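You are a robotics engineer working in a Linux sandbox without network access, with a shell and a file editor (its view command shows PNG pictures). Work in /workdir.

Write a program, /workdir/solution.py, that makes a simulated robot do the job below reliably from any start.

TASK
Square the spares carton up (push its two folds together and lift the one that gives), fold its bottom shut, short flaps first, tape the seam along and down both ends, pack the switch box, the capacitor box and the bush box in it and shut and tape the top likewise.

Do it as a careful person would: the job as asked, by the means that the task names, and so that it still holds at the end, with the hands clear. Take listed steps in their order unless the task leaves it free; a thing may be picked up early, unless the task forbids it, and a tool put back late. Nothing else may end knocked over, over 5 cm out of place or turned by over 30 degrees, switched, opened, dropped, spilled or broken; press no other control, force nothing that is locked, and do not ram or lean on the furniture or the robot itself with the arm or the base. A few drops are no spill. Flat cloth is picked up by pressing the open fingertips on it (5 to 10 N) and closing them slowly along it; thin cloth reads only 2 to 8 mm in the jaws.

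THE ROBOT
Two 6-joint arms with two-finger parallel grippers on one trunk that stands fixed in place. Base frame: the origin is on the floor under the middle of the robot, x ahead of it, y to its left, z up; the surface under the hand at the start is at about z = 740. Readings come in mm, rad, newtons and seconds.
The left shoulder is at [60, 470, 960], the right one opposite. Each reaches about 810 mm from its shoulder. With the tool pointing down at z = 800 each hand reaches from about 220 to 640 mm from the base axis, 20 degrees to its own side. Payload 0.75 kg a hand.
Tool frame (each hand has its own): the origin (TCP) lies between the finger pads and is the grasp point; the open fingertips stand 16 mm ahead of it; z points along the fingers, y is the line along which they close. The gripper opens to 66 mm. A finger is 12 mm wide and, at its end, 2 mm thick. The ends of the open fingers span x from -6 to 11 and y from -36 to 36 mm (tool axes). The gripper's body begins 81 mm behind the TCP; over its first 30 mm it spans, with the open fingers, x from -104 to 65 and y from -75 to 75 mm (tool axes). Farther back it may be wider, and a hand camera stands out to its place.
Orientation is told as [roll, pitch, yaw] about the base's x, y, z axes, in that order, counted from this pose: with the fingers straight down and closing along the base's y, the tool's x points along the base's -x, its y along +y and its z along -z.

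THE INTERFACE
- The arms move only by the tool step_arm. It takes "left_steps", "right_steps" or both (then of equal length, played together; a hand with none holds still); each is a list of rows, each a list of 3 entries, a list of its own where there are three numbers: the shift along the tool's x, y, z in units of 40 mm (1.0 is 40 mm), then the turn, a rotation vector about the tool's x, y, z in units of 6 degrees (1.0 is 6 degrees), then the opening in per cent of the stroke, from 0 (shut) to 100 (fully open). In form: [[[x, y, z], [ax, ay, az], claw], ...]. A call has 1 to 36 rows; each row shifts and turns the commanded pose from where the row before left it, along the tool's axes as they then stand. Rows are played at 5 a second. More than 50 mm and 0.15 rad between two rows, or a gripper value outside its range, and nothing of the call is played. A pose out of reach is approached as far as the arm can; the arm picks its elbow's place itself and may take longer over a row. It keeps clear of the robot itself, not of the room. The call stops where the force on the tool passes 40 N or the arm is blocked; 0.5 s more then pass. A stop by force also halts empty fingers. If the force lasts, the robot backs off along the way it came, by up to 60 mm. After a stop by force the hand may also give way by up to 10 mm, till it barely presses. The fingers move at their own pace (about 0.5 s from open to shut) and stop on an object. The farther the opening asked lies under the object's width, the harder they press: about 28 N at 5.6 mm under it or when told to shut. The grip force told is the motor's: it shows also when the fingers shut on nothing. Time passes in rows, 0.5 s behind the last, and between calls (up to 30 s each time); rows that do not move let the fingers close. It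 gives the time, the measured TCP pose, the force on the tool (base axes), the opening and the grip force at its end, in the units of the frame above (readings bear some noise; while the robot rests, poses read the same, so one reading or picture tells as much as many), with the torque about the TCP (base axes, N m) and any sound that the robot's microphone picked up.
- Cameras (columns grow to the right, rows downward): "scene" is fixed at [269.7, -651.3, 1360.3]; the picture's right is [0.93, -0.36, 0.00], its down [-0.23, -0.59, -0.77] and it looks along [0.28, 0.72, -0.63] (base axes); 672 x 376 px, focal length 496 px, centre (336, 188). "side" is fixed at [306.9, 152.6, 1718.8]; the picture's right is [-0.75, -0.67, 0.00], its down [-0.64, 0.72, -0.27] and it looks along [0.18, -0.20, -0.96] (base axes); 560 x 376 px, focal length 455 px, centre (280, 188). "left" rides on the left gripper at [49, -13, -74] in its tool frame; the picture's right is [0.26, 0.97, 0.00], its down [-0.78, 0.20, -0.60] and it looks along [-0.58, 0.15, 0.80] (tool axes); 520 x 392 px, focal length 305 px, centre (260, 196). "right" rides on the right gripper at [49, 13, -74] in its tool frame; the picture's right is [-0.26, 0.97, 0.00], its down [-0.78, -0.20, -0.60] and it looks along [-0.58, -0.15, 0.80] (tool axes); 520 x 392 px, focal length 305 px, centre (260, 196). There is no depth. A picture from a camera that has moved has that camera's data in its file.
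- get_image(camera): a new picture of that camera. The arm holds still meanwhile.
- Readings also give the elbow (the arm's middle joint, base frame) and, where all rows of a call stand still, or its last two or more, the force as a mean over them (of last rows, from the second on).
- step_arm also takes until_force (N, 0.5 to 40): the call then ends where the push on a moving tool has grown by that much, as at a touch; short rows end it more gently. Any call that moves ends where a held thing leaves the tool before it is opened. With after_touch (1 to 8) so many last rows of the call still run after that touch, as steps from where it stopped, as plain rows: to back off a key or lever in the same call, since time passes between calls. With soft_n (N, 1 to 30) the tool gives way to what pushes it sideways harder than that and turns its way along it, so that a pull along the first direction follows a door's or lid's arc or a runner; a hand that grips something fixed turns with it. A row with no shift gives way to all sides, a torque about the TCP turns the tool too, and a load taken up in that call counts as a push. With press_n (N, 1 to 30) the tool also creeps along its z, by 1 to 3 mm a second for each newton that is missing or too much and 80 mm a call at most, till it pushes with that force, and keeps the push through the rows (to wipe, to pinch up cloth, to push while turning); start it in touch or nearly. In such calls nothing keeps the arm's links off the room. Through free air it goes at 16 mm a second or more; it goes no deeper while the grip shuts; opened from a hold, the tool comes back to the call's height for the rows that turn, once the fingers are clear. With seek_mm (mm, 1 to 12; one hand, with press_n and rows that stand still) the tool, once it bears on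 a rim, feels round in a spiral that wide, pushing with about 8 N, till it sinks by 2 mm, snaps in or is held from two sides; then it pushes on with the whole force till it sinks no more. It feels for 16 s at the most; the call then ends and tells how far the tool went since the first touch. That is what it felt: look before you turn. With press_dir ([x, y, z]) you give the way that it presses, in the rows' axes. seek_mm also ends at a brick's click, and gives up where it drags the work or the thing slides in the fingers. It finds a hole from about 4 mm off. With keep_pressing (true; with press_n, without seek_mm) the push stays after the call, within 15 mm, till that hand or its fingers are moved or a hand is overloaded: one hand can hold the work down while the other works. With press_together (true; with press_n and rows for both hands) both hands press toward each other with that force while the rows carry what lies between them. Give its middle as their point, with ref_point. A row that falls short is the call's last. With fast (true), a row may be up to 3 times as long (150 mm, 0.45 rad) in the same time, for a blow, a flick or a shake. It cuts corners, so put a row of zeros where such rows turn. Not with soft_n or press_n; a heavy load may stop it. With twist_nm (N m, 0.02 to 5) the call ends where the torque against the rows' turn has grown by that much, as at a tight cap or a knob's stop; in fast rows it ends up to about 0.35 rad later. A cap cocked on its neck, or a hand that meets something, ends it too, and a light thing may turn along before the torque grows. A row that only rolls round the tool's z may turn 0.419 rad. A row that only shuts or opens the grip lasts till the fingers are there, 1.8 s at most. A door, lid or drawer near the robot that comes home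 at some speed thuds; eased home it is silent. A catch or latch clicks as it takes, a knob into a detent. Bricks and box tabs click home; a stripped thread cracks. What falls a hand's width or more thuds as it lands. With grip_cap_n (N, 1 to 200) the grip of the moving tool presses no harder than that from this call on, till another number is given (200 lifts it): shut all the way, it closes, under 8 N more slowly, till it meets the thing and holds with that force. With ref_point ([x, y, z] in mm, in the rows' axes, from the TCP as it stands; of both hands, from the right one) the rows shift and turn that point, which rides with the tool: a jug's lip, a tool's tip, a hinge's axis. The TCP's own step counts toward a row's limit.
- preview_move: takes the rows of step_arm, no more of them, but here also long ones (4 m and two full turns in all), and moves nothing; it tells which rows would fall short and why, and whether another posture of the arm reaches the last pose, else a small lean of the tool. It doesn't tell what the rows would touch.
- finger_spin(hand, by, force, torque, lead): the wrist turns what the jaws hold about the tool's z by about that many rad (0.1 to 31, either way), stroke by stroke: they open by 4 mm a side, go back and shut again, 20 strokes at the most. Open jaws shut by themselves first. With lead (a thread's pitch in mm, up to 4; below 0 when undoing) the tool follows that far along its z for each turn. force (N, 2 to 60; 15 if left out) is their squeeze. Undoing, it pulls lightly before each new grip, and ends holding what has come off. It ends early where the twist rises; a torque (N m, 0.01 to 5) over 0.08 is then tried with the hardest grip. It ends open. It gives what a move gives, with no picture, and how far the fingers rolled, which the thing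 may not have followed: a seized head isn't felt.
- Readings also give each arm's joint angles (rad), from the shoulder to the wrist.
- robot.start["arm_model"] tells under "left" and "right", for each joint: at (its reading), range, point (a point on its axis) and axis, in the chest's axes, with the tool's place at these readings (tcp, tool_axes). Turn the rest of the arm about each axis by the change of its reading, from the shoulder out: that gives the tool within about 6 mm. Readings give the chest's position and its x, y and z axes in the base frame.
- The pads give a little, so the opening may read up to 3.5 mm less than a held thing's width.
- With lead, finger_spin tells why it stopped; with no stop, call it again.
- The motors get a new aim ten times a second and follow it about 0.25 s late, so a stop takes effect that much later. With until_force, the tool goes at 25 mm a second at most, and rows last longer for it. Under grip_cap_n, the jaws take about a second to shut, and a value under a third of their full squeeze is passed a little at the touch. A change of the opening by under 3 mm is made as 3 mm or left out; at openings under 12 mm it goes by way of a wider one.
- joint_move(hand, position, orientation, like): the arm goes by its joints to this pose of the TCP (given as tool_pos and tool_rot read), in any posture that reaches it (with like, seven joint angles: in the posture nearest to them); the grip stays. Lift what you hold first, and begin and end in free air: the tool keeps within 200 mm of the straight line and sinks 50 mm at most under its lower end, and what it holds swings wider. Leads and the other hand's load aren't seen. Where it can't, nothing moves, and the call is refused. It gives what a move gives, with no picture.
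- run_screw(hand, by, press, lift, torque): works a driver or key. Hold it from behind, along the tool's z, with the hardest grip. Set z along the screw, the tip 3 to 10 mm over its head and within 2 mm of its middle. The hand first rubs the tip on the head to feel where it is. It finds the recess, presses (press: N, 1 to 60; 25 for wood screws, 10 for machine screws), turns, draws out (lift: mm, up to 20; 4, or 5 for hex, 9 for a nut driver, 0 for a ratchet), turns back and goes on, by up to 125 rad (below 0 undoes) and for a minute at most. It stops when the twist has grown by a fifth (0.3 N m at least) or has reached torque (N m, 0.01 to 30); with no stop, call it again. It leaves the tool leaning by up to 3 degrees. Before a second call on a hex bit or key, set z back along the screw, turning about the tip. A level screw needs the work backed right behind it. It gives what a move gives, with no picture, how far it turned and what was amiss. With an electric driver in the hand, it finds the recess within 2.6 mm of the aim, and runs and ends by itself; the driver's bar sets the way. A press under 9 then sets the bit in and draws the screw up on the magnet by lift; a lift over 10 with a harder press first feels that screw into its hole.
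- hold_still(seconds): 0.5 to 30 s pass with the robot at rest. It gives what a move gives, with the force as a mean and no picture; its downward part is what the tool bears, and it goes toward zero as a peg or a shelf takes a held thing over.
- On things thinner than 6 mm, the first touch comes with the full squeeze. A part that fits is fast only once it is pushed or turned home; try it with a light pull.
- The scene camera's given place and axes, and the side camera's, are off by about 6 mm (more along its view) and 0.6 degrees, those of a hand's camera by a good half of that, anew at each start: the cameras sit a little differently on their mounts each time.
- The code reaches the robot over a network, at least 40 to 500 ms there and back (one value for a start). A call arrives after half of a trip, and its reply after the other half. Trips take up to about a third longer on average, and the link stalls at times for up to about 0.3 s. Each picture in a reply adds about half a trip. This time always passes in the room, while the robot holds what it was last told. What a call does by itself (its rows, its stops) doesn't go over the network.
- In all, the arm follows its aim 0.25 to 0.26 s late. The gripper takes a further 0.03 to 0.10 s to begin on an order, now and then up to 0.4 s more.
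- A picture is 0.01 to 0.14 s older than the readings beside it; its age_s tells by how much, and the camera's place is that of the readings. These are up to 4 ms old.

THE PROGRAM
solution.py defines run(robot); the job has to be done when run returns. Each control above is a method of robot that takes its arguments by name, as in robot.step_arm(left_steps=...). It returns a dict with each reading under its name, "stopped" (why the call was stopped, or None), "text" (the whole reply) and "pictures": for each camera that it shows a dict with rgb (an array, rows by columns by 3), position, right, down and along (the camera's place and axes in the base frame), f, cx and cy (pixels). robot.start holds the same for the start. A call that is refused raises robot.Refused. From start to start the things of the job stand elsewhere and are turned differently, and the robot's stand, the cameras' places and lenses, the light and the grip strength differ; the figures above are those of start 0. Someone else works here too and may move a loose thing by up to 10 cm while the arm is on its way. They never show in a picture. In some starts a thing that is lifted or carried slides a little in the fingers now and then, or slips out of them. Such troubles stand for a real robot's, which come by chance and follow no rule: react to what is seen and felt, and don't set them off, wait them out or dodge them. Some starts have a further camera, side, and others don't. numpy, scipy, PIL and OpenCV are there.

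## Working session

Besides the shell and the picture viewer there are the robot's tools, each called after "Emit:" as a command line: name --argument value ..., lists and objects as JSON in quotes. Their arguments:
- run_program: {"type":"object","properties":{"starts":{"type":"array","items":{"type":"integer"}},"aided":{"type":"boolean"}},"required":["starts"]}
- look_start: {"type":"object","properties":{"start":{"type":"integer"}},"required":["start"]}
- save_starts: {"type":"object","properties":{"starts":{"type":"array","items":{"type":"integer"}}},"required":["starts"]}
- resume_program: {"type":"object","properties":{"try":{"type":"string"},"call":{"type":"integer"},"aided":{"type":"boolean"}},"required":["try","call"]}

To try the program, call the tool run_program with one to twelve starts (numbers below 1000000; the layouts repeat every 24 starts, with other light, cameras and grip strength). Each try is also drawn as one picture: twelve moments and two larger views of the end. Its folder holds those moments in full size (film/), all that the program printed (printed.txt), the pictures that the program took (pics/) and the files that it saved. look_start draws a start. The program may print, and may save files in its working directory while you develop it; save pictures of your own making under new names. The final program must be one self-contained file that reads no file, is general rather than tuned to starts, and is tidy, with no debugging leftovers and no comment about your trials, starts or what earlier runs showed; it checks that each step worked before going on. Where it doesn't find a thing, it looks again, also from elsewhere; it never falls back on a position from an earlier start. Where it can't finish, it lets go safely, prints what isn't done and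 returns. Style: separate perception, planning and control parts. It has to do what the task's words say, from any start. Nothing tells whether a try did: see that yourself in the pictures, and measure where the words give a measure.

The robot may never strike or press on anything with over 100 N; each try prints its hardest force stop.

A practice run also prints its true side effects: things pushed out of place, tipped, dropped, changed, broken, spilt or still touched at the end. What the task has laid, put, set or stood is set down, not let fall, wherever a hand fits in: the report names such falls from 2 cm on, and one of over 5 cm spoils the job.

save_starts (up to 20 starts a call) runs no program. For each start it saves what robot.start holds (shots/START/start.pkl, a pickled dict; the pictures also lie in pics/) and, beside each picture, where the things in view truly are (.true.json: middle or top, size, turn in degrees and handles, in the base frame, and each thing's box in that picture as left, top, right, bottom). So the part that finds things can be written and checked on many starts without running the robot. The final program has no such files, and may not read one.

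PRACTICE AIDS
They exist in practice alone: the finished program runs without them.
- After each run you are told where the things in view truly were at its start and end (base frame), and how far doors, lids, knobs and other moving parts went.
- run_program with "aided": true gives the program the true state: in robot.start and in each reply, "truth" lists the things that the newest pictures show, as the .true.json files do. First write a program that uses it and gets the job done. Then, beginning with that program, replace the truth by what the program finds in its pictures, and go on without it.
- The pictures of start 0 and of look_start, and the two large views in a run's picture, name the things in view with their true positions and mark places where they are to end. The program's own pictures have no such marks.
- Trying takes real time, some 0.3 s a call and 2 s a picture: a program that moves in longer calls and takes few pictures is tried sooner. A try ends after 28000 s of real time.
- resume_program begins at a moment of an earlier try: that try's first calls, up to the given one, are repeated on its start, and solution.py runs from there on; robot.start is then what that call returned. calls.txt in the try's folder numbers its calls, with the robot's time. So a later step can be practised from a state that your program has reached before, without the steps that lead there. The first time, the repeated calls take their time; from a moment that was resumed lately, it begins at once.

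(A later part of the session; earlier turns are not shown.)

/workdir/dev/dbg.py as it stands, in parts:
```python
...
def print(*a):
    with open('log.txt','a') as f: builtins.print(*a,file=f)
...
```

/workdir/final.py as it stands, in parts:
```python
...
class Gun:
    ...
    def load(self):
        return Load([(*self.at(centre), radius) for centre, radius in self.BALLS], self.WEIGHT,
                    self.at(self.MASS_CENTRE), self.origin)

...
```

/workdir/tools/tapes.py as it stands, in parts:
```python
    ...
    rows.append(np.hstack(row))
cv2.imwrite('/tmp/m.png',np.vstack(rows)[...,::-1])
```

```bash
cd /workdir; cat src/p3_views.py | sed -n 1,140p; grep -n "def holds" -A8 src/p5_carton.py; grep -n "floor" src/*.py; grep -n "def in_carton" -B8 -A14 src/p8_plans.py; ls runs/088_start216/pics/*.png | tail -40 | xargs -n1 basename | tr '\n' ' '; cat dev/pv.py
```

```text
# ---------------------------------------------------------------------------
# Perception: pictures, and where the cameras and the arms truly are.
# ---------------------------------------------------------------------------

TABLE = 740.0
EDGE_FLOOR = 0.038


class View:
    """One picture. `place` and `axes` (right, down, along) follow the calibration."""

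    def __init__(self, camera, picture, hand=None):
        self.camera, self.rgb = camera, np.ascontiguousarray(picture["rgb"], np.uint8)
        self.f, self.centre = picture["f"], vec(picture["cx"], picture["cy"]) - 0.5
        self.place = vec(*picture["position"])
        self.axes = Rotation.from_matrix(np.transpose([picture[k] for k in ("right", "down", "along")])).as_matrix()
        self.arm, self.slacks = hand and hand.arm, {}
        self.joints = hand and hand.read_joints
        p, R = self.arm.pose(self.joints) if hand else (np.zeros(3), np.eye(3))
        self.mounted = R.T @ (self.place - p), R.T @ self.axes

    def correct(self, errors):
        """Errors: shift and turn of the camera on its mount, then the offsets of its arm's joints."""
        p, R = self.arm.pose(self.joints + errors[6:]) if self.arm else (np.zeros(3), np.eye(3))
        self.place = p + R @ (self.mounted[0] + errors[:3])
        self.axes = R @ from_rotvec(errors[3:6]) @ self.mounted[1]
        return self

    def project(self, points):
        local = (points - self.place) @ self.axes
        return self.centre + self.f * local[..., :2] / np.maximum(local[..., 2:], 1)

    def rays(self, pixels):
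        flat = (pixels - self.centre) / self.f
        return flat @ self.axes[:, :2].T + self.axes[:, 2]

    def on_level(self, pixels, z):
        rays = self.rays(pixels)
        return self.place + rays * (z - self.place[2]) / rays[..., 2:]

    def homography(self, origin, across, down):
        """From the pixels of a map, which lies at `origin` with these steps, to the picture's."""
        K = np.array([[self.f, 0, self.centre[0]], [0, self.f, self.centre[1]], [0, 0, 1]])
        return K @ self.axes.T @ np.column_stack([across, down, origin - self.place])

    def mapped(self, image, origin, across, down, size):
        """An image of this view as it lies on a plane, and where the plane is in the picture."""
        H = self.homography(origin, across, down)
        flags = cv2.INTER_LINEAR | cv2.WARP_INVERSE_MAP
        ahead = H[2, 0] * np.arange(size[0]) + H[2, 1] * np.arange(size[1])[:, None] + H[2, 2] > 0
        seen = cv2.warpPerspective((~self.robot).astype(np.uint8) * 255, H, size, flags=flags) == 255
        return cv2.warpPerspective(image, H, size, flags=flags), seen & ahead

    @cached_property
    def robot(self):
        """Where the picture shows large dark grey parts."""
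        smooth = cv2.GaussianBlur(self.rgb, (0, 0), 1).astype(float)
        top, low = smooth.max(axis=2), smooth.min(axis=2)
        dark = ((top - low < 0.27 * top + 4) & (top < 110) | (top < 32)).astype(np.uint8)
        size = 9 if self.arm else 5
        return cv2.dilate(cv2.morphologyEx(dark, cv2.MORPH_OPEN, np.ones((size, size))), np.ones((7, 7))) > 0

    @cached_property
    def edges(self):
        """For each of twelve directions, how surely an edge runs that way through each pixel (0 to 1)."""
        image, (x, y) = np.log(self.rgb.astype(np.float32) + 14), np.meshgrid(*[np.arange(-5.0, 6)] * 2)
        energy = []
        for angle in range(0, 180, 15):
            along, across = x * cos(angle) + y * sin(angle), y * cos(angle) - x * sin(angle)
            kernel = across * np.exp(-along ** 2 / 15 - across ** 2 / 1.8)
            kernel[np.abs(kernel) < 0.03] = 0
            slope = cv2.filter2D(image, -1, kernel / (kernel * across).sum())
            energy.append(cv2.transform(slope ** 2, np.ones((1, 3))))
        return np.array(energy) / (cv2.dilate(np.max(energy, axis=0), np.ones((5, 5))) + EDGE_FLOOR ** 2)

    def evidence(self, slack):
        """By how much the edges, seen within about `slack` mm, stand out from those around."""
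        def blurred(image, width):
            for _ in range(3):
                image = cv2.blur(image, (2 * round(width) + 1,) * 2)
            return image

        if slack not in self.slacks:
            width = max(0.6, slack * self.f / (280 if self.arm else 880))
            self.slacks[slack] = np.float32(np.hypot(width, 0.8)) * np.array([
                cv2.GaussianBlur(image, (0, 0), width) - blurred(image, 2.5 * width + 4) for image in self.edges])
        return self.slacks[slack]

    def crossing(self, points, tangents):
        """For edges through these points: their pixels, which of the twelve directions they take, and their normals."""
        pixels = self.project(points)
        run = self.project(points + tangents) - pixels
        angle = np.arctan2(run[:, 1], run[:, 0])
        return pixels, np.round(angle * 12 / np.pi) % 12, np.column_stack([-np.sin(angle), np.cos(angle)])

    def support(self, points, tangents, slack, shifts=np.zeros((1, 3))):
        """The evidence for edges through these points along the tangents, for each shift of them."""
        columns, rows = np.moveaxis(self.project(points + shifts[:, None]), 2, 0)
        where = (self.crossing(points, tangents)[1] + 0 * rows, rows, columns)
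        return ndimage.map_coordinates(self.evidence(slack), where, order=int(len(shifts) == 1)).sum(axis=1)

    def nearest_edges(self, points, tangents, slack):
        """Across each edge: its normal in pixels a mm, how many mm off the picture has it, and how surely."""
        pixels, direction, normals = self.crossing(points, tangents)
        scale = self.f / np.maximum((points - self.place) @ self.axes[:, 2], 120)[:, None]
        offsets = np.linspace(-2 * slack, 2 * slack, 41)
        columns, rows = np.moveaxis(pixels + offsets[:, None, None] * normals * scale, 2, 0)
        strength = ndimage.map_coordinates(self.edges, (direction + 0 * rows, rows, columns), order=1)
        best = (strength * np.exp(-0.3 * (offsets[:, None] / slack) ** 2)).argmax(axis=0)
        return normals / scale, offsets[best], strength[best, np.arange(len(best))]

    def shows(self, points):
        return ndimage.map_coordinates(~self.robot, self.project(points).T[::-1], order=0)

    def coloured(self, hues, saturation):
        hue, vivid, bright = np.moveaxis(cv2.cvtColor(cv2.GaussianBlur(self.rgb, (0, 0), 0.6), cv2.COLOR_RGB2HSV), 2, 0)
        return ((2.0 * hue - hues[0]) % 360 <= hues[1] - hues[0]) & (vivid > 255 * saturation) & (bright > 35)


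def table_features(view):
    """Features of the picture as laid on the table: places there, turns, descriptors and pixels."""
    origin, across, down = vec(720, 420, TABLE + 5), -Y / 1.2, -X / 1.2
    grey, seen = view.mapped(cv2.cvtColor(view.rgb, cv2.COLOR_RGB2GRAY), origin, across, down, (1010, 580))
    mask = cv2.erode(seen.astype(np.uint8), np.ones((7, 7)))
    points, descriptors = cv2.SIFT_create(contrastThreshold=0.008).detectAndCompute(grey, mask)
    if len(points) < 2:
        return None
    best = np.argsort([-point.response for point in points])[:1500]
    places = np.array([points[i].pt for i in best]) - 0.25
    pixels = cv2.perspectiveTransform(places[None], view.homography(origin, across, down))[0]
    return places, np.array([points[i].angle for i in best]), descriptors[best], pixels


def matched_pixels(a, b):
    """The pixels at which two pictures show the same spots of the table top."""
    pairs = np.array([(first.queryIdx, first.trainIdx) for first, second in cv2.BFMatcher().knnMatch(a[2], b[2], k=2)
                      if first.distance < 0.78 * second.distance], int).reshape(-1, 2)
    i, j = pairs.T
    near = (np.linalg.norm(a[0][i] - b[0][j], axis=1) < 150) & (np.abs(wrap(a[1][i] - b[1][j])) < 25)
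    i, j = i[near], j[near]
62:    def holds(self, box):
63-        return (np.abs([self.u, self.v] @ (box.top - self.place)) < (110, 75)).all() and box.top[2] < self.top[2]
64-
65-    @property
66-    def sealed(self):
67-        return bool(min(self.flaps) == 90)
68-
69-    @cached_property
70-    def wires(self):
src/p5_carton.py:18:        self.place, self.floor = vec(x, y, TABLE), vec(x, y, TABLE + 6)
src/p7b_scene.py:50:        inside = [self.carton.floor] if self.carton else []
src/p7b_scene.py:115:        box = Box.find(kind, self.eyes.views(["left"]), self.carton.floor, 110)
src/p8_plans.py:230:    p = carton.floor + along * carton.u - 14 * carton.v + (kind.size[2] + height) * Z
219-        p, R = above_box(box, 0, gap)[:2]
220-        tips = p + R @ FINGERTIP + np.outer((1, -1), R[:, 1]) * (gap / 2 + 2)
221-        return all(distance_to(other.block(), tips).min() > 1 for other in boxes if other is not box)
222-
223-    least = box.kind.size[1] + 8
224-    return next(filter(passes, np.arange(FULL_GAP, least, -2)), least)
225-
226-
227:def in_carton(carton, kind, height, gap=None):
228-    """The left hand with a box at its place in the carton, leaning away from the end wall."""
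229-    along, roll = ((0, 4), (56, -10), (-54, 14))[BOXES.index(kind)]
230-    p = carton.floor + along * carton.u - 14 * carton.v + (kind.size[2] + height) * Z
231-    return Goal(p + carton.u * roll * max(height - 30, 0) / 70, axes(-Z - carton.u * tan(roll), x=-carton.v), gap)
323_left.png 330_scene.png 331_side.png 332_left.png 334_scene.png 335_side.png 336_left.png 337_right.png 340_left.png 347_scene.png 348_side.png 349_left.png 351_scene.png 352_side.png 353_left.png 354_right.png 357_left.png 364_scene.png 365_side.png 366_left.png 370_scene.png 371_side.png 372_left.png 373_right.png 376_left.png 378_scene.png 379_side.png 380_left.png 382_scene.png 383_side.png 384_left.png 386_scene.png 387_side.png 388_left.png 390_scene.png 391_side.png 392_left.png 394_scene.png 395_side.png 396_left.png """perception viewer helpers"""
import sys; sys.path.insert(0,'/workdir/dev')
from aid import *
import builtins; print=builtins.print
class B_:
    def __init__(s,d): s.truth=d['alltruth']; s.fresh=set(d['truth'])
    def pic(s,*a): pass
def tcarton(d):
    g=d['keep']['job']['carton']
    try: return true_carton(B_(d),g)
    except Exception as e: return None
def U(run,n):
    return undump(glob.glob(f'/workdir/runs/{run}/obs/{int(n):03d}_*')[0])
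def draw(v,segs,scale=2,col=(0,255,255),im=None):
    if im is None: im=cv2.resize(v.rgb,None,fx=scale,fy=scale,interpolation=cv2.INTER_CUBIC)
    for a,b in segs:
        P=(v.project(np.linspace(a,b,2))+0.5)*scale-0.5
        cv2.line(im,*[tuple(np.round(np.clip(p,-9000,9000)*16).astype(int).tolist()) for p in P],col,1,cv2.LINE_AA,4)
    return im
def csegs(c):
    S=[]
    for _,o,a,b in c.panels(): S+=[(o,o+a),(o+a,o+a+b),(o+a+b,o+b),(o+b,o)]
    return S
def crop(im,v,pts,scale,size):
    c=v.project(pts).mean(0)*scale; M=np.array([[1,0,size[0]/2-c[0]],[0,1,size[1]/2-c[1]]]).round()
    return cv2.warpAffine(im,M,size)
def sheet(ims,cols,out):
    h=max(i.shape[0] for i in ims); w=max(i.shape[1] for i in ims); rows=-(-len(ims)//cols); M=np.zeros((h*rows,w*cols,3),np.uint8)
    for k,i in enumerate(ims): M[k//cols*h:k//cols*h+i.shape[0],k%cols*w:k%cols*w+i.shape[1]]=i
    cv2.imwrite(out,M[...,::-1])
def lab(im,t): cv2.putText(im,t,(3,14),0,0.45,(255,255,0),1,cv2.LINE_AA); return im
```

```bash
cd /workdir; cat > /tmp/s.py <<'E'
import sys,cv2,numpy as np
def sh(run,names,cols,out='/tmp/m.png'):
    ims=[]
    for n in names:
        im=cv2.imread(f'/workdir/runs/{run}/pics/{n}.png'); im=im.copy(); cv2.putText(im,n,(3,14),0,0.5,(0,255,255),1); ims.append(im)
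    h=max(i.shape[0] for i in ims); w=max(i.shape[1] for i in ims); rows=-(-len(ims)//cols); M=np.zeros((h*rows,w*cols,3),np.uint8)
    for k,i in enumerate(ims): M[k//cols*h:k//cols*h+i.shape[0],k%cols*w:k%cols*w+i.shape[1]]=i
    cv2.imwrite(out,M)
sh(sys.argv[1],sys.argv[3:],int(sys.argv[2]))
E
python3 /tmp/s.py 088_start216 3 365_side 366_left 372_left 373_right 380_left 384_left 332_left 349_left 364_scene
```

```text
(no output)
```

View /tmp/m.png

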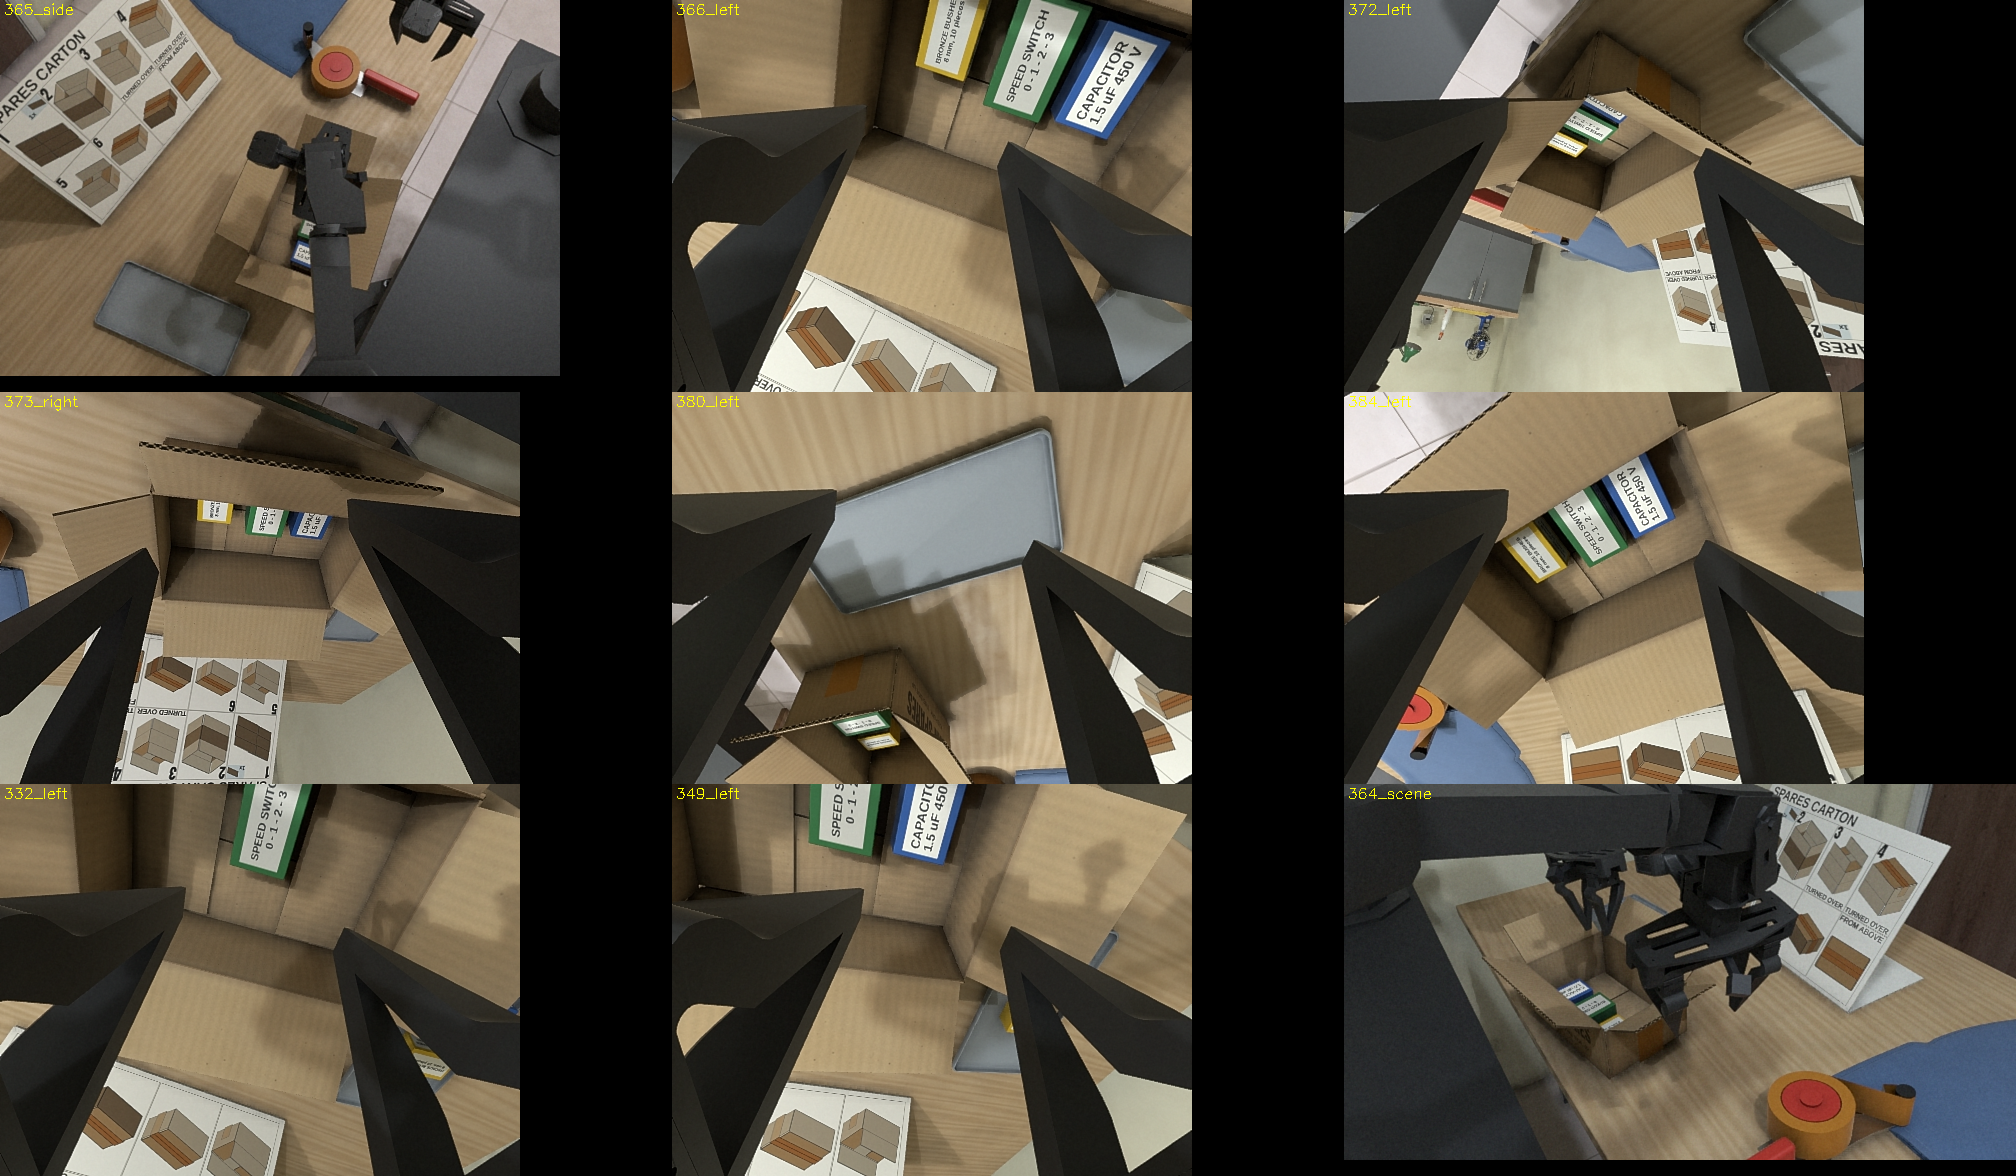

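```bash
cd /workdir; ls runs/088_start222/pics/*.png | tail -32 | xargs -n1 basename | tr '\n' ' '; echo; tail -40 runs/088_start222/calls.txt | tr '\n' ';'; ls runs/088_start222 runs/088_start222/film
```

```text
138_left.png 139_right.png 154_scene.png 155_side.png 156_left.png 157_right.png 159_scene.png 160_side.png 161_left.png 162_right.png 169_scene.png 170_side.png 171_left.png 172_right.png 174_scene.png 175_side.png 176_right.png 180_scene.png 181_side.png 182_left.png 183_right.png 185_scene.png 186_side.png 187_right.png 194_scene.png 195_side.png 196_left.png 197_right.png 201_scene.png 202_side.png 203_left.png 204_right.png 
153 325.4 s step_arm;154 329.3 s step_arm;155 334.8 s step_arm;156 334.9 s get_image;157 335.1 s get_image;158 335.3 s get_image;159 335.5 s get_image;160 344.0 s step_arm;161 344.1 s get_image;162 344.2 s get_image;163 344.4 s get_image;164 348.5 s step_arm;165 350.4 s step_arm;166 352.8 s step_arm;167 354.1 s step_arm;168 355.7 s step_arm;169 358.3 s step_arm;170 358.4 s get_image;171 358.6 s get_image;172 358.8 s get_image;173 358.9 s get_image;174 362.7 s step_arm;175 370.6 s step_arm;176 372.5 s step_arm;177 372.6 s get_image;178 372.7 s get_image;179 372.9 s get_image;180 373.1 s get_image;181 376.1 s step_arm;182 378.5 s step_arm;183 386.2 s step_arm;184 387.6 s step_arm;185 389.9 s step_arm;186 391.3 s step_arm;187 395.4 s step_arm;188 399.1 s step_arm;189 400.5 s step_arm;190 402.6 s step_arm;191 403.8 s step_arm;192 405.0 s step_arm;runs/088_start222:
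calls.txt
film
film.png
pics
printed.txt
solution.py

runs/088_start222/film:
00_0s.png
01_25s.png
02_73s.png
03_91s.png
04_119s.png
05_141s.png
06_171s.png
07_203s.png
08_242s.png
09_292s.png
10_344s.png
11_405s.png
```

```bash
cd /workdir; cat src/p2_control.py
```

```text
# ---------------------------------------------------------------------------
# Control: arm model and motion of the two hands.
# ---------------------------------------------------------------------------

Goal = namedtuple("Goal", "p R gap push", defaults=(None, np.zeros(3)))
Goal.__doc__ = "A TCP pose, the opening in mm (None keeps it) and the force the hand exerts there."

FINGERTIP = vec(0, 0, 16)
FULL_GAP = 66.0
CAMERA_PLACE, CAMERA_AIM = vec(49, -13, -74), vec(-0.44, 0.10, 0.89)
WAY_SHARES = np.linspace(0, 1, 21)

Block = namedtuple("Block", "centre axes half")
Load = namedtuple("Load", "balls weight centre contact", defaults=((), 0, np.zeros(3), np.zeros(3)))
Load.__doc__ = "What a hand carries, in its axes: balls that cover it, its weight, and where it meets the work."


def at_tip(p, R, gap=None, push=np.zeros(3)):
    return Goal(p - R @ FINGERTIP, R, gap, push)


def leaning(side, lean):
    """Fingers down and side by side along x, the hand leaning to its own side with its camera outward."""
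    return axes(vec(0, -side * sin(lean), -cos(lean)), x=side * Y)


def block_between(low, high):
    return Block((vec(*low) + high) / 2, np.eye(3), (vec(*high) - low) / 2)


def distance_to(block, points):
    outside = np.abs((points - block.centre) @ block.axes) - block.half
    return np.linalg.norm(np.maximum(outside, 0), axis=-1) + np.minimum(outside.max(axis=-1), 0)


def apart(centres_a, radii_a, centres_b, radii_b):
    """The least gap between two sets of balls."""
    distances = np.linalg.norm(centres_a[..., None, :] - centres_b[..., None, :, :], axis=-1)
    return (distances - radii_a[:, None] - radii_b).min(axis=(-2, -1))


class Arm:
    """Kinematics of one arm, and how far its soft joints give."""

    LIMITS = np.array([[-3.054, 3.054], [-1.815, 1.222], [0.035, 3.107],
                       [-3.054, 3.054], [-1.833, 2.199], [-3.054, 3.054]])
    UPPER, FORE, HAND = vec(59.55, 0, 300), 300.0, 199.7
    STIFFNESS = vec(85, 254, 259, 51, 330, 50)
    FRICTION = vec(4.0, 10.5, 7.0, 3.0, 2.0, 4.0) / 1000
    SAG = vec(0, 2.7, -1.0, 0, 2.0, 0) / 1000

    def __init__(self, side):
        self.shoulder = vec(60, 470 * side, 960)
        self.sense = -side
        self.offsets = np.zeros(6)

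    def chain(self, q):
        """TCP position, tool axes, and a point and the direction of each joint's axis."""
        def about_z(a):
            c, s = np.cos(a), self.sense * np.sin(a)
            return np.array([[c, -s, 0], [s, c, 0], [0, 0, 1]])

        def about_y(a):
            c, s = np.cos(a), np.sin(a)
            return np.array([[c, 0, s], [0, 1, 0], [-s, 0, c]])

        base = about_z(q[0])
        fore = base @ about_y(q[1] + q[2])
        rolled = fore @ about_z(q[3])
        tool = rolled @ about_y(q[4]) @ about_z(q[5])
        elbow = self.shoulder + base @ about_y(q[1]) @ self.UPPER
        wrist = elbow + self.FORE * fore[:, 2]
        points = np.array([self.shoulder, self.shoulder, elbow, wrist, wrist, wrist])
        directions = np.array([self.sense * Z, base[:, 1], base[:, 1], self.sense * fore[:, 2],
                               rolled[:, 1], self.sense * tool[:, 2]])
        return wrist + self.HAND * tool[:, 2], tool, points, directions

    def pose(self, q):
        return self.chain(q)[:2]

    def postures(self, p, R):
        """Both wrist postures for a pose."""
        w = p - self.HAND * R[:, 2] - self.shoulder
        upper, offset = np.linalg.norm(self.UPPER), np.arctan2(self.UPPER[0], self.UPPER[2])
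        bend = np.arccos(np.clip((w @ w - upper ** 2 - self.FORE ** 2) / (2 * upper * self.FORE), -1, 1))
        lift = (np.arctan2(np.hypot(w[0], w[1]), w[2]) - offset
                - np.arctan2(self.FORE * np.sin(bend), upper + self.FORE * np.cos(bend)))
        q = vec(self.sense * np.arctan2(w[1], w[0]), lift, bend + offset, 0, 0, 0)
        M = self.pose(q)[1].T @ R
        return [np.r_[q[:3], self.sense * np.arctan2(k * M[1, 2], k * M[0, 2]),
                      k * np.arccos(np.clip(M[2, 2], -1, 1)),
                      self.sense * np.arctan2(k * M[2, 1], -k * M[2, 0])] for k in (1, -1)]

    def follow(self, start, p, R):
        """Joint angles near `start` for a pose; damped, so a straight wrist is passed smoothly."""
        low, high = self.LIMITS.T + self.offsets + [[0.03], [-0.03]]
        q, low[2] = start, 0.4
        for _ in range(4):
            at, tool, points, directions = self.chain(q)
            J = np.vstack([np.cross(directions, at - points).T, 100 * directions.T])
            error, damping = np.r_[p - at, 100 * rotvec(R @ tool.T)], np.full(6, 100.0)
            pull = J.T @ error - damping * (q - start)
            step = np.linalg.solve(J.T @ J + np.diag(damping), pull)
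            barred = (q <= low) & (step < 0) | (q >= high) & (step > 0)
            if barred.any():
                step = np.linalg.solve(J.T @ J + np.diag(damping + 1e9 * barred), pull)
            q = np.clip(q + step * min(1, 0.4 / (np.abs(step).max() + 1e-9)), low, high)
        return q

    def wrist_way(self, start, end):
        """Even steps of the joints; where the wrist has to pass straight, its two rolls pause meanwhile."""
        even = start + (end - start) * WAY_SHARES[:, None]
        if start[4] * end[4] < 0:
            share = np.round(20 * np.clip(start[4] / (start[4] - end[4]), 0.3, 0.7)) / 20
            rolls = np.interp(WAY_SHARES, (0, share - 0.1, share + 0.1, 1), (0, share, share, 1))
            even[:, 3:] = start[3:] + (end - start)[3:] * rolls[:, None]
            even[:, 4] = np.interp(WAY_SHARES, (0, share - 0.1, share + 0.1, 1),
                                   (start[4], 0.33 * np.sign(start[4]), 0.33 * np.sign(end[4]), end[4]))
        return even

    def way(self, start, end, bulge):
        """Joint angles from start to end, with the TCP going straight or along a bow."""
        first, last = self.pose(start)[0], self.pose(end)[0]
        way = []
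        for k, even in zip(WAY_SHARES, self.wrist_way(start, end)):
            q, aim = even.copy(), first + (last - first) * k + bulge * (4 * k * (1 - k)) ** 0.7
            for _ in range(4):
                at, _, points, directions = self.chain(q)
                J = np.cross(directions, at - points)[:3].T
                step = np.linalg.solve(J.T @ J + 900 * np.eye(3), J.T @ (aim - at) - 900 * (q - even)[:3])
                q[:3] = np.clip(q[:3] + np.clip(step, -0.4, 0.4), (-3, -1.75, 0.45), (3, 1.12, 2.98))
            way.append(q)
        return np.array(way)

    def room(self, q):
        """Distance in radians from the joint limits, the stretched elbow and the straight wrist."""
        low, high = self.LIMITS.T + self.offsets
        return min((q - low).min(), (high - q).min(), q[2] - 0.35, abs(q[4]) - 0.12)

    def as_read(self, q):
        """The pose that the robot takes these true joint angles for."""
        return self.pose(q - self.offsets)

    def give(self, q, forces=()):
        """By how much the joints yield to gravity and to forces that the hand exerts at points in its axes."""
        p, tool, points, directions = self.chain(q)
        torque = np.zeros(6)
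        for force, point in forces:
            torque -= np.cross(directions, p + tool @ point - points) @ force
        for weight, where, joints in ((3.87, p - 100 * tool[:, 2], 6), (2.7, points[3], 3), (7.5, points[2], 2)):
            torque[:joints] -= weight * np.cross(directions, where - points)[:joints, 2]
        return torque / 1000 / self.STIFFNESS + self.SAG


class Hand:
    """What one hand was last told, and where it truly is by its last reading."""

    def __init__(self, name, side, reading):
        self.name, self.side, self.arm = name, side, Arm(side)
        self.read(reading)
        self.q, self.push, self.drag = self.joints, np.zeros(3), np.zeros(6)
        self.gap, self.load, self.rests = FULL_GAP, Load(), np.inf
        self.aim = (self.arm.pose(self.q - self.give(self.q, self.push))[0], np.diag([-1.0, 1, -1]))

    def read(self, reading):
        def value(key):
            return np.array(reading[f"{self.name}_{key}"], float)

        self.read_joints = value("joint angles")[[0, 1, 3, 4, 5, 6]]
        self.joints = self.read_joints + self.arm.offsets
        self.p, self.R = self.arm.pose(self.joints)
        self.force, self.opening = value("contact_force"), float(value("opening"))

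    def calibrate(self, offsets):
        self.q = self.q + offsets - self.arm.offsets
        self.arm.offsets = offsets

    def give(self, q, push):
        return self.arm.give(q, [(push, self.load.contact), (self.load.weight * Z, self.load.centre)])

    def halt(self):
        """After a stop the robot takes its pose of that moment, which isn't told, as its command."""
        self.q, self.push, self.drag = self.joints, -self.force - self.load.weight * Z, np.zeros(6)
        self.aim = self.arm.as_read(self.q - self.give(self.q, self.push))

    def settle(self):
        """Tells if the hand, at rest in free air, is in place.

        The mean miss of the first rests after a stop or a wide miss is the error of the assumed command."""
        p, R = self.arm.pose(self.q)
        there = np.linalg.norm(self.p - p) < 14 and np.abs(self.joints - self.q).max() < 0.3
        self.rests = self.rests + 1 if there else 1
        if self.rests < 5:
            spin = from_rotvec(rotvec(self.R @ R.T) / self.rests)
            self.aim = self.aim[0] + (self.p - p) / self.rests, spin @ self.aim[1]
            self.q = self.q + (self.joints - self.q) / self.rests
        return there

    def posture(self, goals):
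        """The joint angles at the first goal that leave the most room along all of them, with that room."""
        def rated(start):
            q, room = start, min(self.arm.room(start), 0.2)
            for a, b in zip(goals, goals[1:]):
                count = int(rows_between(a, b, 40, 8)) + 1
                for i in range(1, count + 1):
                    goal = blend(a, b, i / count)
                    q = self.arm.follow(q, goal.p, goal.R)
                    room = min(room, self.arm.room(q) - 0.02 * angle_between(self.arm.pose(q)[1], goal.R))
            return room - 0.004 * np.abs(start - self.q).sum() - 0.02 * (start[4] * self.q[4] < 0), start

        return max(map(rated, self.arm.postures(*goals[0][:2])), key=lambda option: option[0])

    @property
    def goal(self):
        return Goal(*self.arm.pose(self.q), self.gap, self.push)

    @property
    def tip(self):
        return self.p + self.R @ FINGERTIP

    def balls(self, q, gap=None):
        """Centres and radii of balls that cover the arm, the hand and what it carries."""
        p, R, points, _ = self.arm.chain(q)
        half = (self.gap if gap is None else gap) / 2
        fingers = [(0, s * (half + 0.6 * r), z, r) for s in (1, -1) for z, r in ((8, 8), (-20, 14), (-55, 22))]
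        body = [(0, y, -96, 26) for y in (-55, -18, 18, 55)] + [
            (-85, 0, -111, 38), (-40, 0, -130, 26), (50, -13 * self.side, -82, 22),
            (0, 0, -130, 45), (0, 0, -175, 38), (0, 0, -215, 38)]
        local = np.array(fingers + body + list(self.load.balls))
        links = np.vstack([np.linspace(points[3], points[2], 6), np.linspace(points[2], points[1], 5)[1:3]])
        return np.vstack([p + local[:, :3] @ R.T, links]), np.r_[local[:, 3], np.full(8, 36)]

    def row(self, q, gap, push):
        """The row that brings the arm to q, leading it by its sag and friction."""
        self.drag = np.clip(self.drag + (q - self.q) / 0.006, -1, 1)
        p, R = self.arm.as_read(q - self.give(q, push) + self.drag * self.arm.FRICTION)
        shift, spin = self.aim[1].T @ (p - self.aim[0]), rotvec(self.aim[1].T @ R)
        shift *= min(1, 49 / (np.linalg.norm(shift) + 1e-9))
        spin *= min(1, 0.148 / (np.linalg.norm(spin) + 1e-9))
        self.aim = (self.aim[0] + self.aim[1] @ shift, self.aim[1] @ from_rotvec(spin))
        self.q, self.gap, self.push = q, gap, push
        return [(shift / 40).tolist(), (np.degrees(spin) / 6).tolist(), float(np.clip(100 * gap / FULL_GAP, 0, 100))]


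def blend(a, b, k):
    return Goal(a.p + (b.p - a.p) * k, a.R @ from_rotvec(rotvec(a.R.T @ b.R) * k),
                a.gap if b.gap is None else b.gap, a.push + (b.push - a.push) * k)


def rows_between(a, b, step, spin):
    return max(np.linalg.norm(b.p - a.p) / step, angle_between(a.R, b.R) / spin,
               np.linalg.norm(b.push - a.push) / 5, 1)


def as_paths(paths):
    """Lists of goals of one length, by hand; a shorter one waits at its end."""
    paths = {name: goals if isinstance(goals, list) else [goals] for name, goals in paths.items()}
    length = max(len(goals) for goals in paths.values())
    return {name: goals + goals[-1:] * (length - len(goals)) for name, goals in paths.items()}


class Control:
    """Moves the hands along paths of goals and takes pictures."""

    def __init__(self, robot):
        self.robot, self.obstacles, self.heard = robot, list, ""
        self.hands = {name: Hand(name, side, robot.start) for name, side in SIDES}
        self.left, self.right = self.hands["left"], self.hands["right"]

    def call(self, control, **arguments):
        reply = getattr(self.robot, control)(**arguments)
        self.heard += str(reply.get("heard", ""))
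        if "left_tool_pos" in reply:
            for hand in self.hands.values():
                hand.read(reply)
        return reply

    def picture(self, camera):
        return self.call("get_image", camera=camera)["pictures"][camera]

    def lift(self, height, step=15):
        self.move({name: Goal(hand.goal.p + height * Z, hand.goal.R) for name, hand in self.hands.items()}, step)

    def wait(self, seconds):
        self.call("hold_still", seconds=seconds)

    def move(self, paths, step=25, spin=6, rest=1, **options):
        """Straight lines through the goals, at most `step` mm and `spin` degrees a row."""
        paths = as_paths(paths)
        last = {name: self.hands[name].goal for name in paths}
        plan = {name: [(self.hands[name].q,)] for name in paths}
        for goals in zip(*paths.values()):
            count = int(np.ceil(max(rows_between(last[name], goal, step, spin)
                                    for name, goal in zip(paths, goals)) - 0.01))
            for name, goal in zip(paths, goals):
                for i in range(1, count + 1):
                    g = blend(last[name], goal, i / count)
                    plan[name].append((self.hands[name].arm.follow(plan[name][-1][0], g.p, g.R), g.gap, g.push))
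                last[name] = g
        self.play({name: states[1:] for name, states in plan.items()}, rest, **options)

    def swing(self, paths, step=40, spin=7.5, rest=1):
        """Through free air to the first goal of each path, in the posture that suits the whole path."""
        paths = as_paths(paths)
        ends = {name: self.hands[name].posture(goals)[1] for name, goals in paths.items()}
        for _ in range(4):
            ways = self.clearest(ends)
            marks, spent = self.timing(ways, step, spin)
            plan = {}
            for name, way in ways.items():
                gap = self.hands[name].gap if paths[name][0].gap is None else paths[name][0].gap
                states = np.transpose([np.interp(marks, spent, joint) for joint in way.T])
                plan[name] = [(q, gap, np.zeros(3)) for q in states]
            try:
                self.play(plan, rest)
            except OutOfReach:
                step, spin = 0.6 * step, 0.6 * spin
                continue
            if all([self.hands[name].settle() for name in plan]):
                return
        raise Mishap("an arm does not get to its place")

    def timing(self, ways, step, spin):
        """Where the rows fall on the ways, and the ways' points, both counted in rows' worth of motion."""
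        effort = np.zeros(len(WAY_SHARES) - 1)
        for name, way in ways.items():
            poses = [Goal(*self.hands[name].arm.pose(q)) for q in way]
            effort = np.max([effort, np.abs(np.diff(way, axis=0)).max(axis=1) / 0.2,
                             [np.linalg.norm(b.p - a.p) / step for a, b in zip(poses, poses[1:])],
                             [angle_between(a.R, b.R) / spin for a, b in zip(poses, poses[1:])]], axis=0)
        spent = np.r_[0, np.cumsum(effort + 1e-6)]
        return np.linspace(0, spent[-1], int(np.ceil(spent[-1])) + 1)[1:], spent

    def clearest(self, ends):
        """Of several bows to the given joint angles, those that keep best clear of things and of each other."""
        def want(clearance, margin):
            ramp = np.minimum(clearance[0] + 120 * WAY_SHARES, clearance[-1] + 120 * WAY_SHARES[::-1])
            return (np.maximum(np.minimum(ramp, margin) - clearance, 0) ** 2).sum()

        def option(hand, bulge):
            way = hand.arm.way(hand.q, ends[hand.name], bulge) if hand.name in ends else [hand.q] * len(WAY_SHARES)
            balls = [hand.balls(q) for q in way]
            centres, radii = np.array([b[0] for b in balls]), balls[0][1]
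            cost = sum(want((distance_to(block, centres) - radii).min(axis=1), 25) for block in self.obstacles())
            return cost + 0.2 * np.linalg.norm(bulge), way, centres, radii

        def joint_cost(pair):
            (cost_a, _, *balls_a), (cost_b, _, *balls_b) = pair
            return cost_a + cost_b + want(apart(*balls_a, *balls_b), 30)

        options = {name: [] for name in self.hands}
        for bulges in ([(0, 0, 0)], [(0, 0, 60), (0, 0, 120), (0, 70, 50)],
                       [(-70, 0, 100), (0, 0, 180), (-50, 90, 130), (0, 150, 60), (70, 0, 100), (-50, -70, 130)]):
            for name, hand in self.hands.items():
                if name in ends or not options[name]:
                    options[name] += [option(hand, vec(x, hand.side * y, z)) for x, y, z in bulges]
            best = min(product(*options.values()), key=joint_cost)
            if joint_cost(best) < 60:
                break
        return {name: chosen[1] for name, chosen in zip(self.hands, best) if name in ends}

    def play(self, plan, rest, **options):
        """Sends joint states as rows."""
        plan = {name: states + states[-1:] * rest for name, states in plan.items()}
        for first in range(0, len(next(iter(plan.values()))), 36):
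            steps = {name + "_steps": [self.hands[name].row(*state) for state in states[first:first + 36]]
                     for name, states in plan.items()}
            reply = self.call("step_arm", **steps, **options)
            if reply["stopped"] or "out of reach" in reply["text"]:
                for name, hand in self.hands.items():
                    hand.rests = 0
                    if name in plan:
                        hand.halt()
                if not reply["stopped"]:
                    raise OutOfReach("a pose is out of reach")
                raise (Slip if "left the tool" in reply["stopped"] else Mishap)(reply["stopped"])
```

```bash
cd /workdir; python3 /tmp/s.py 088_start222 3 175_side 176_right 174_scene 186_side 187_right 185_scene 202_side 204_right 201_scene
```

```text
(no output)
```

View /tmp/m.png

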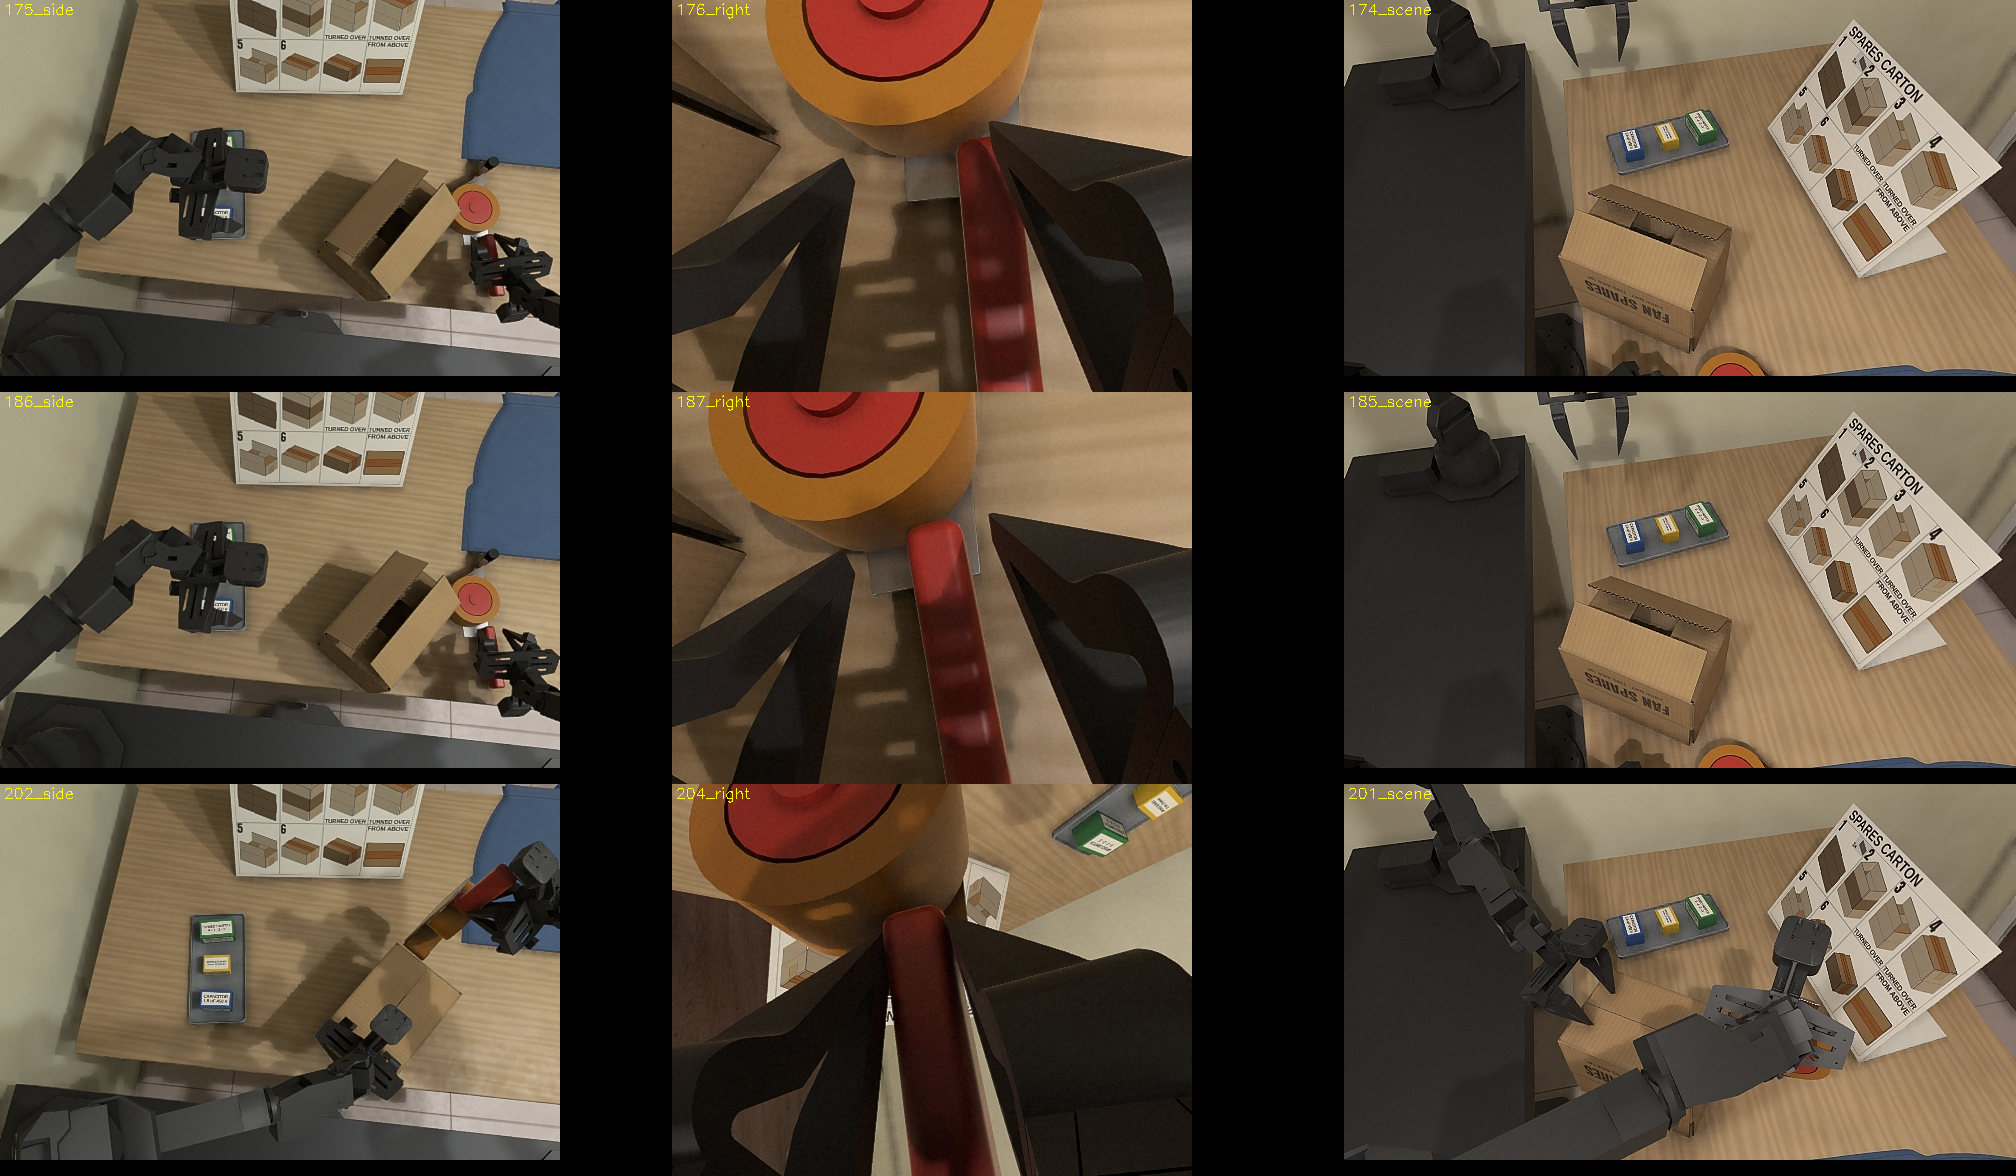

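```bash
cd /workdir; cat > /tmp/g.py <<'E'
import glob,json,cv2,numpy as np,sys
ims=[]
for D in sorted(glob.glob('/workdir/runs/088_start*')+glob.glob('/workdir/runs/084_start*')):
    for f in sorted(glob.glob(D+'/pics/*_right.json')):
        j=json.load(open(f))
        if j['along'][2]>-0.45 and j['position'][2]<1050 and int(f.split('/')[-1][:3])>100 and j['along'][1]>0.3:
            im=cv2.imread(f[:-5]+'.png'); im=cv2.resize(im,None,fx=0.62,fy=0.62,interpolation=cv2.INTER_AREA); cv2.putText(im,D[-12:]+' '+f.split('/')[-1][:3],(3,234),0,0.5,(0,255,255),1); ims.append(im)
cols=6;h=ims[0].shape[0]; w=ims[0].shape[1]; rows=-(-len(ims)//cols); M=np.zeros((h*rows,w*cols,3),np.uint8)
for k,i in enumerate(ims): M[k//cols*h:k//cols*h+i.shape[0],k%cols*w:k%cols*w+i.shape[1]]=i
cv2.imwrite('/tmp/m.png',M); print(len(ims))
E
python3 /tmp/g.py; cat runs/088_start222/pics/204_right.json | head -c 900
```

```text
52
{"position": [481.6, -275.7, 1057.7], "right": [-0.6996, 0.7001, 0.1427], "down": [0.2854, 0.0907, 0.9541], "along": [0.655, 0.7083, -0.2634], "f": 305.2, "cx": 260.0, "cy": 196.0, "age_s": 0.047}
```

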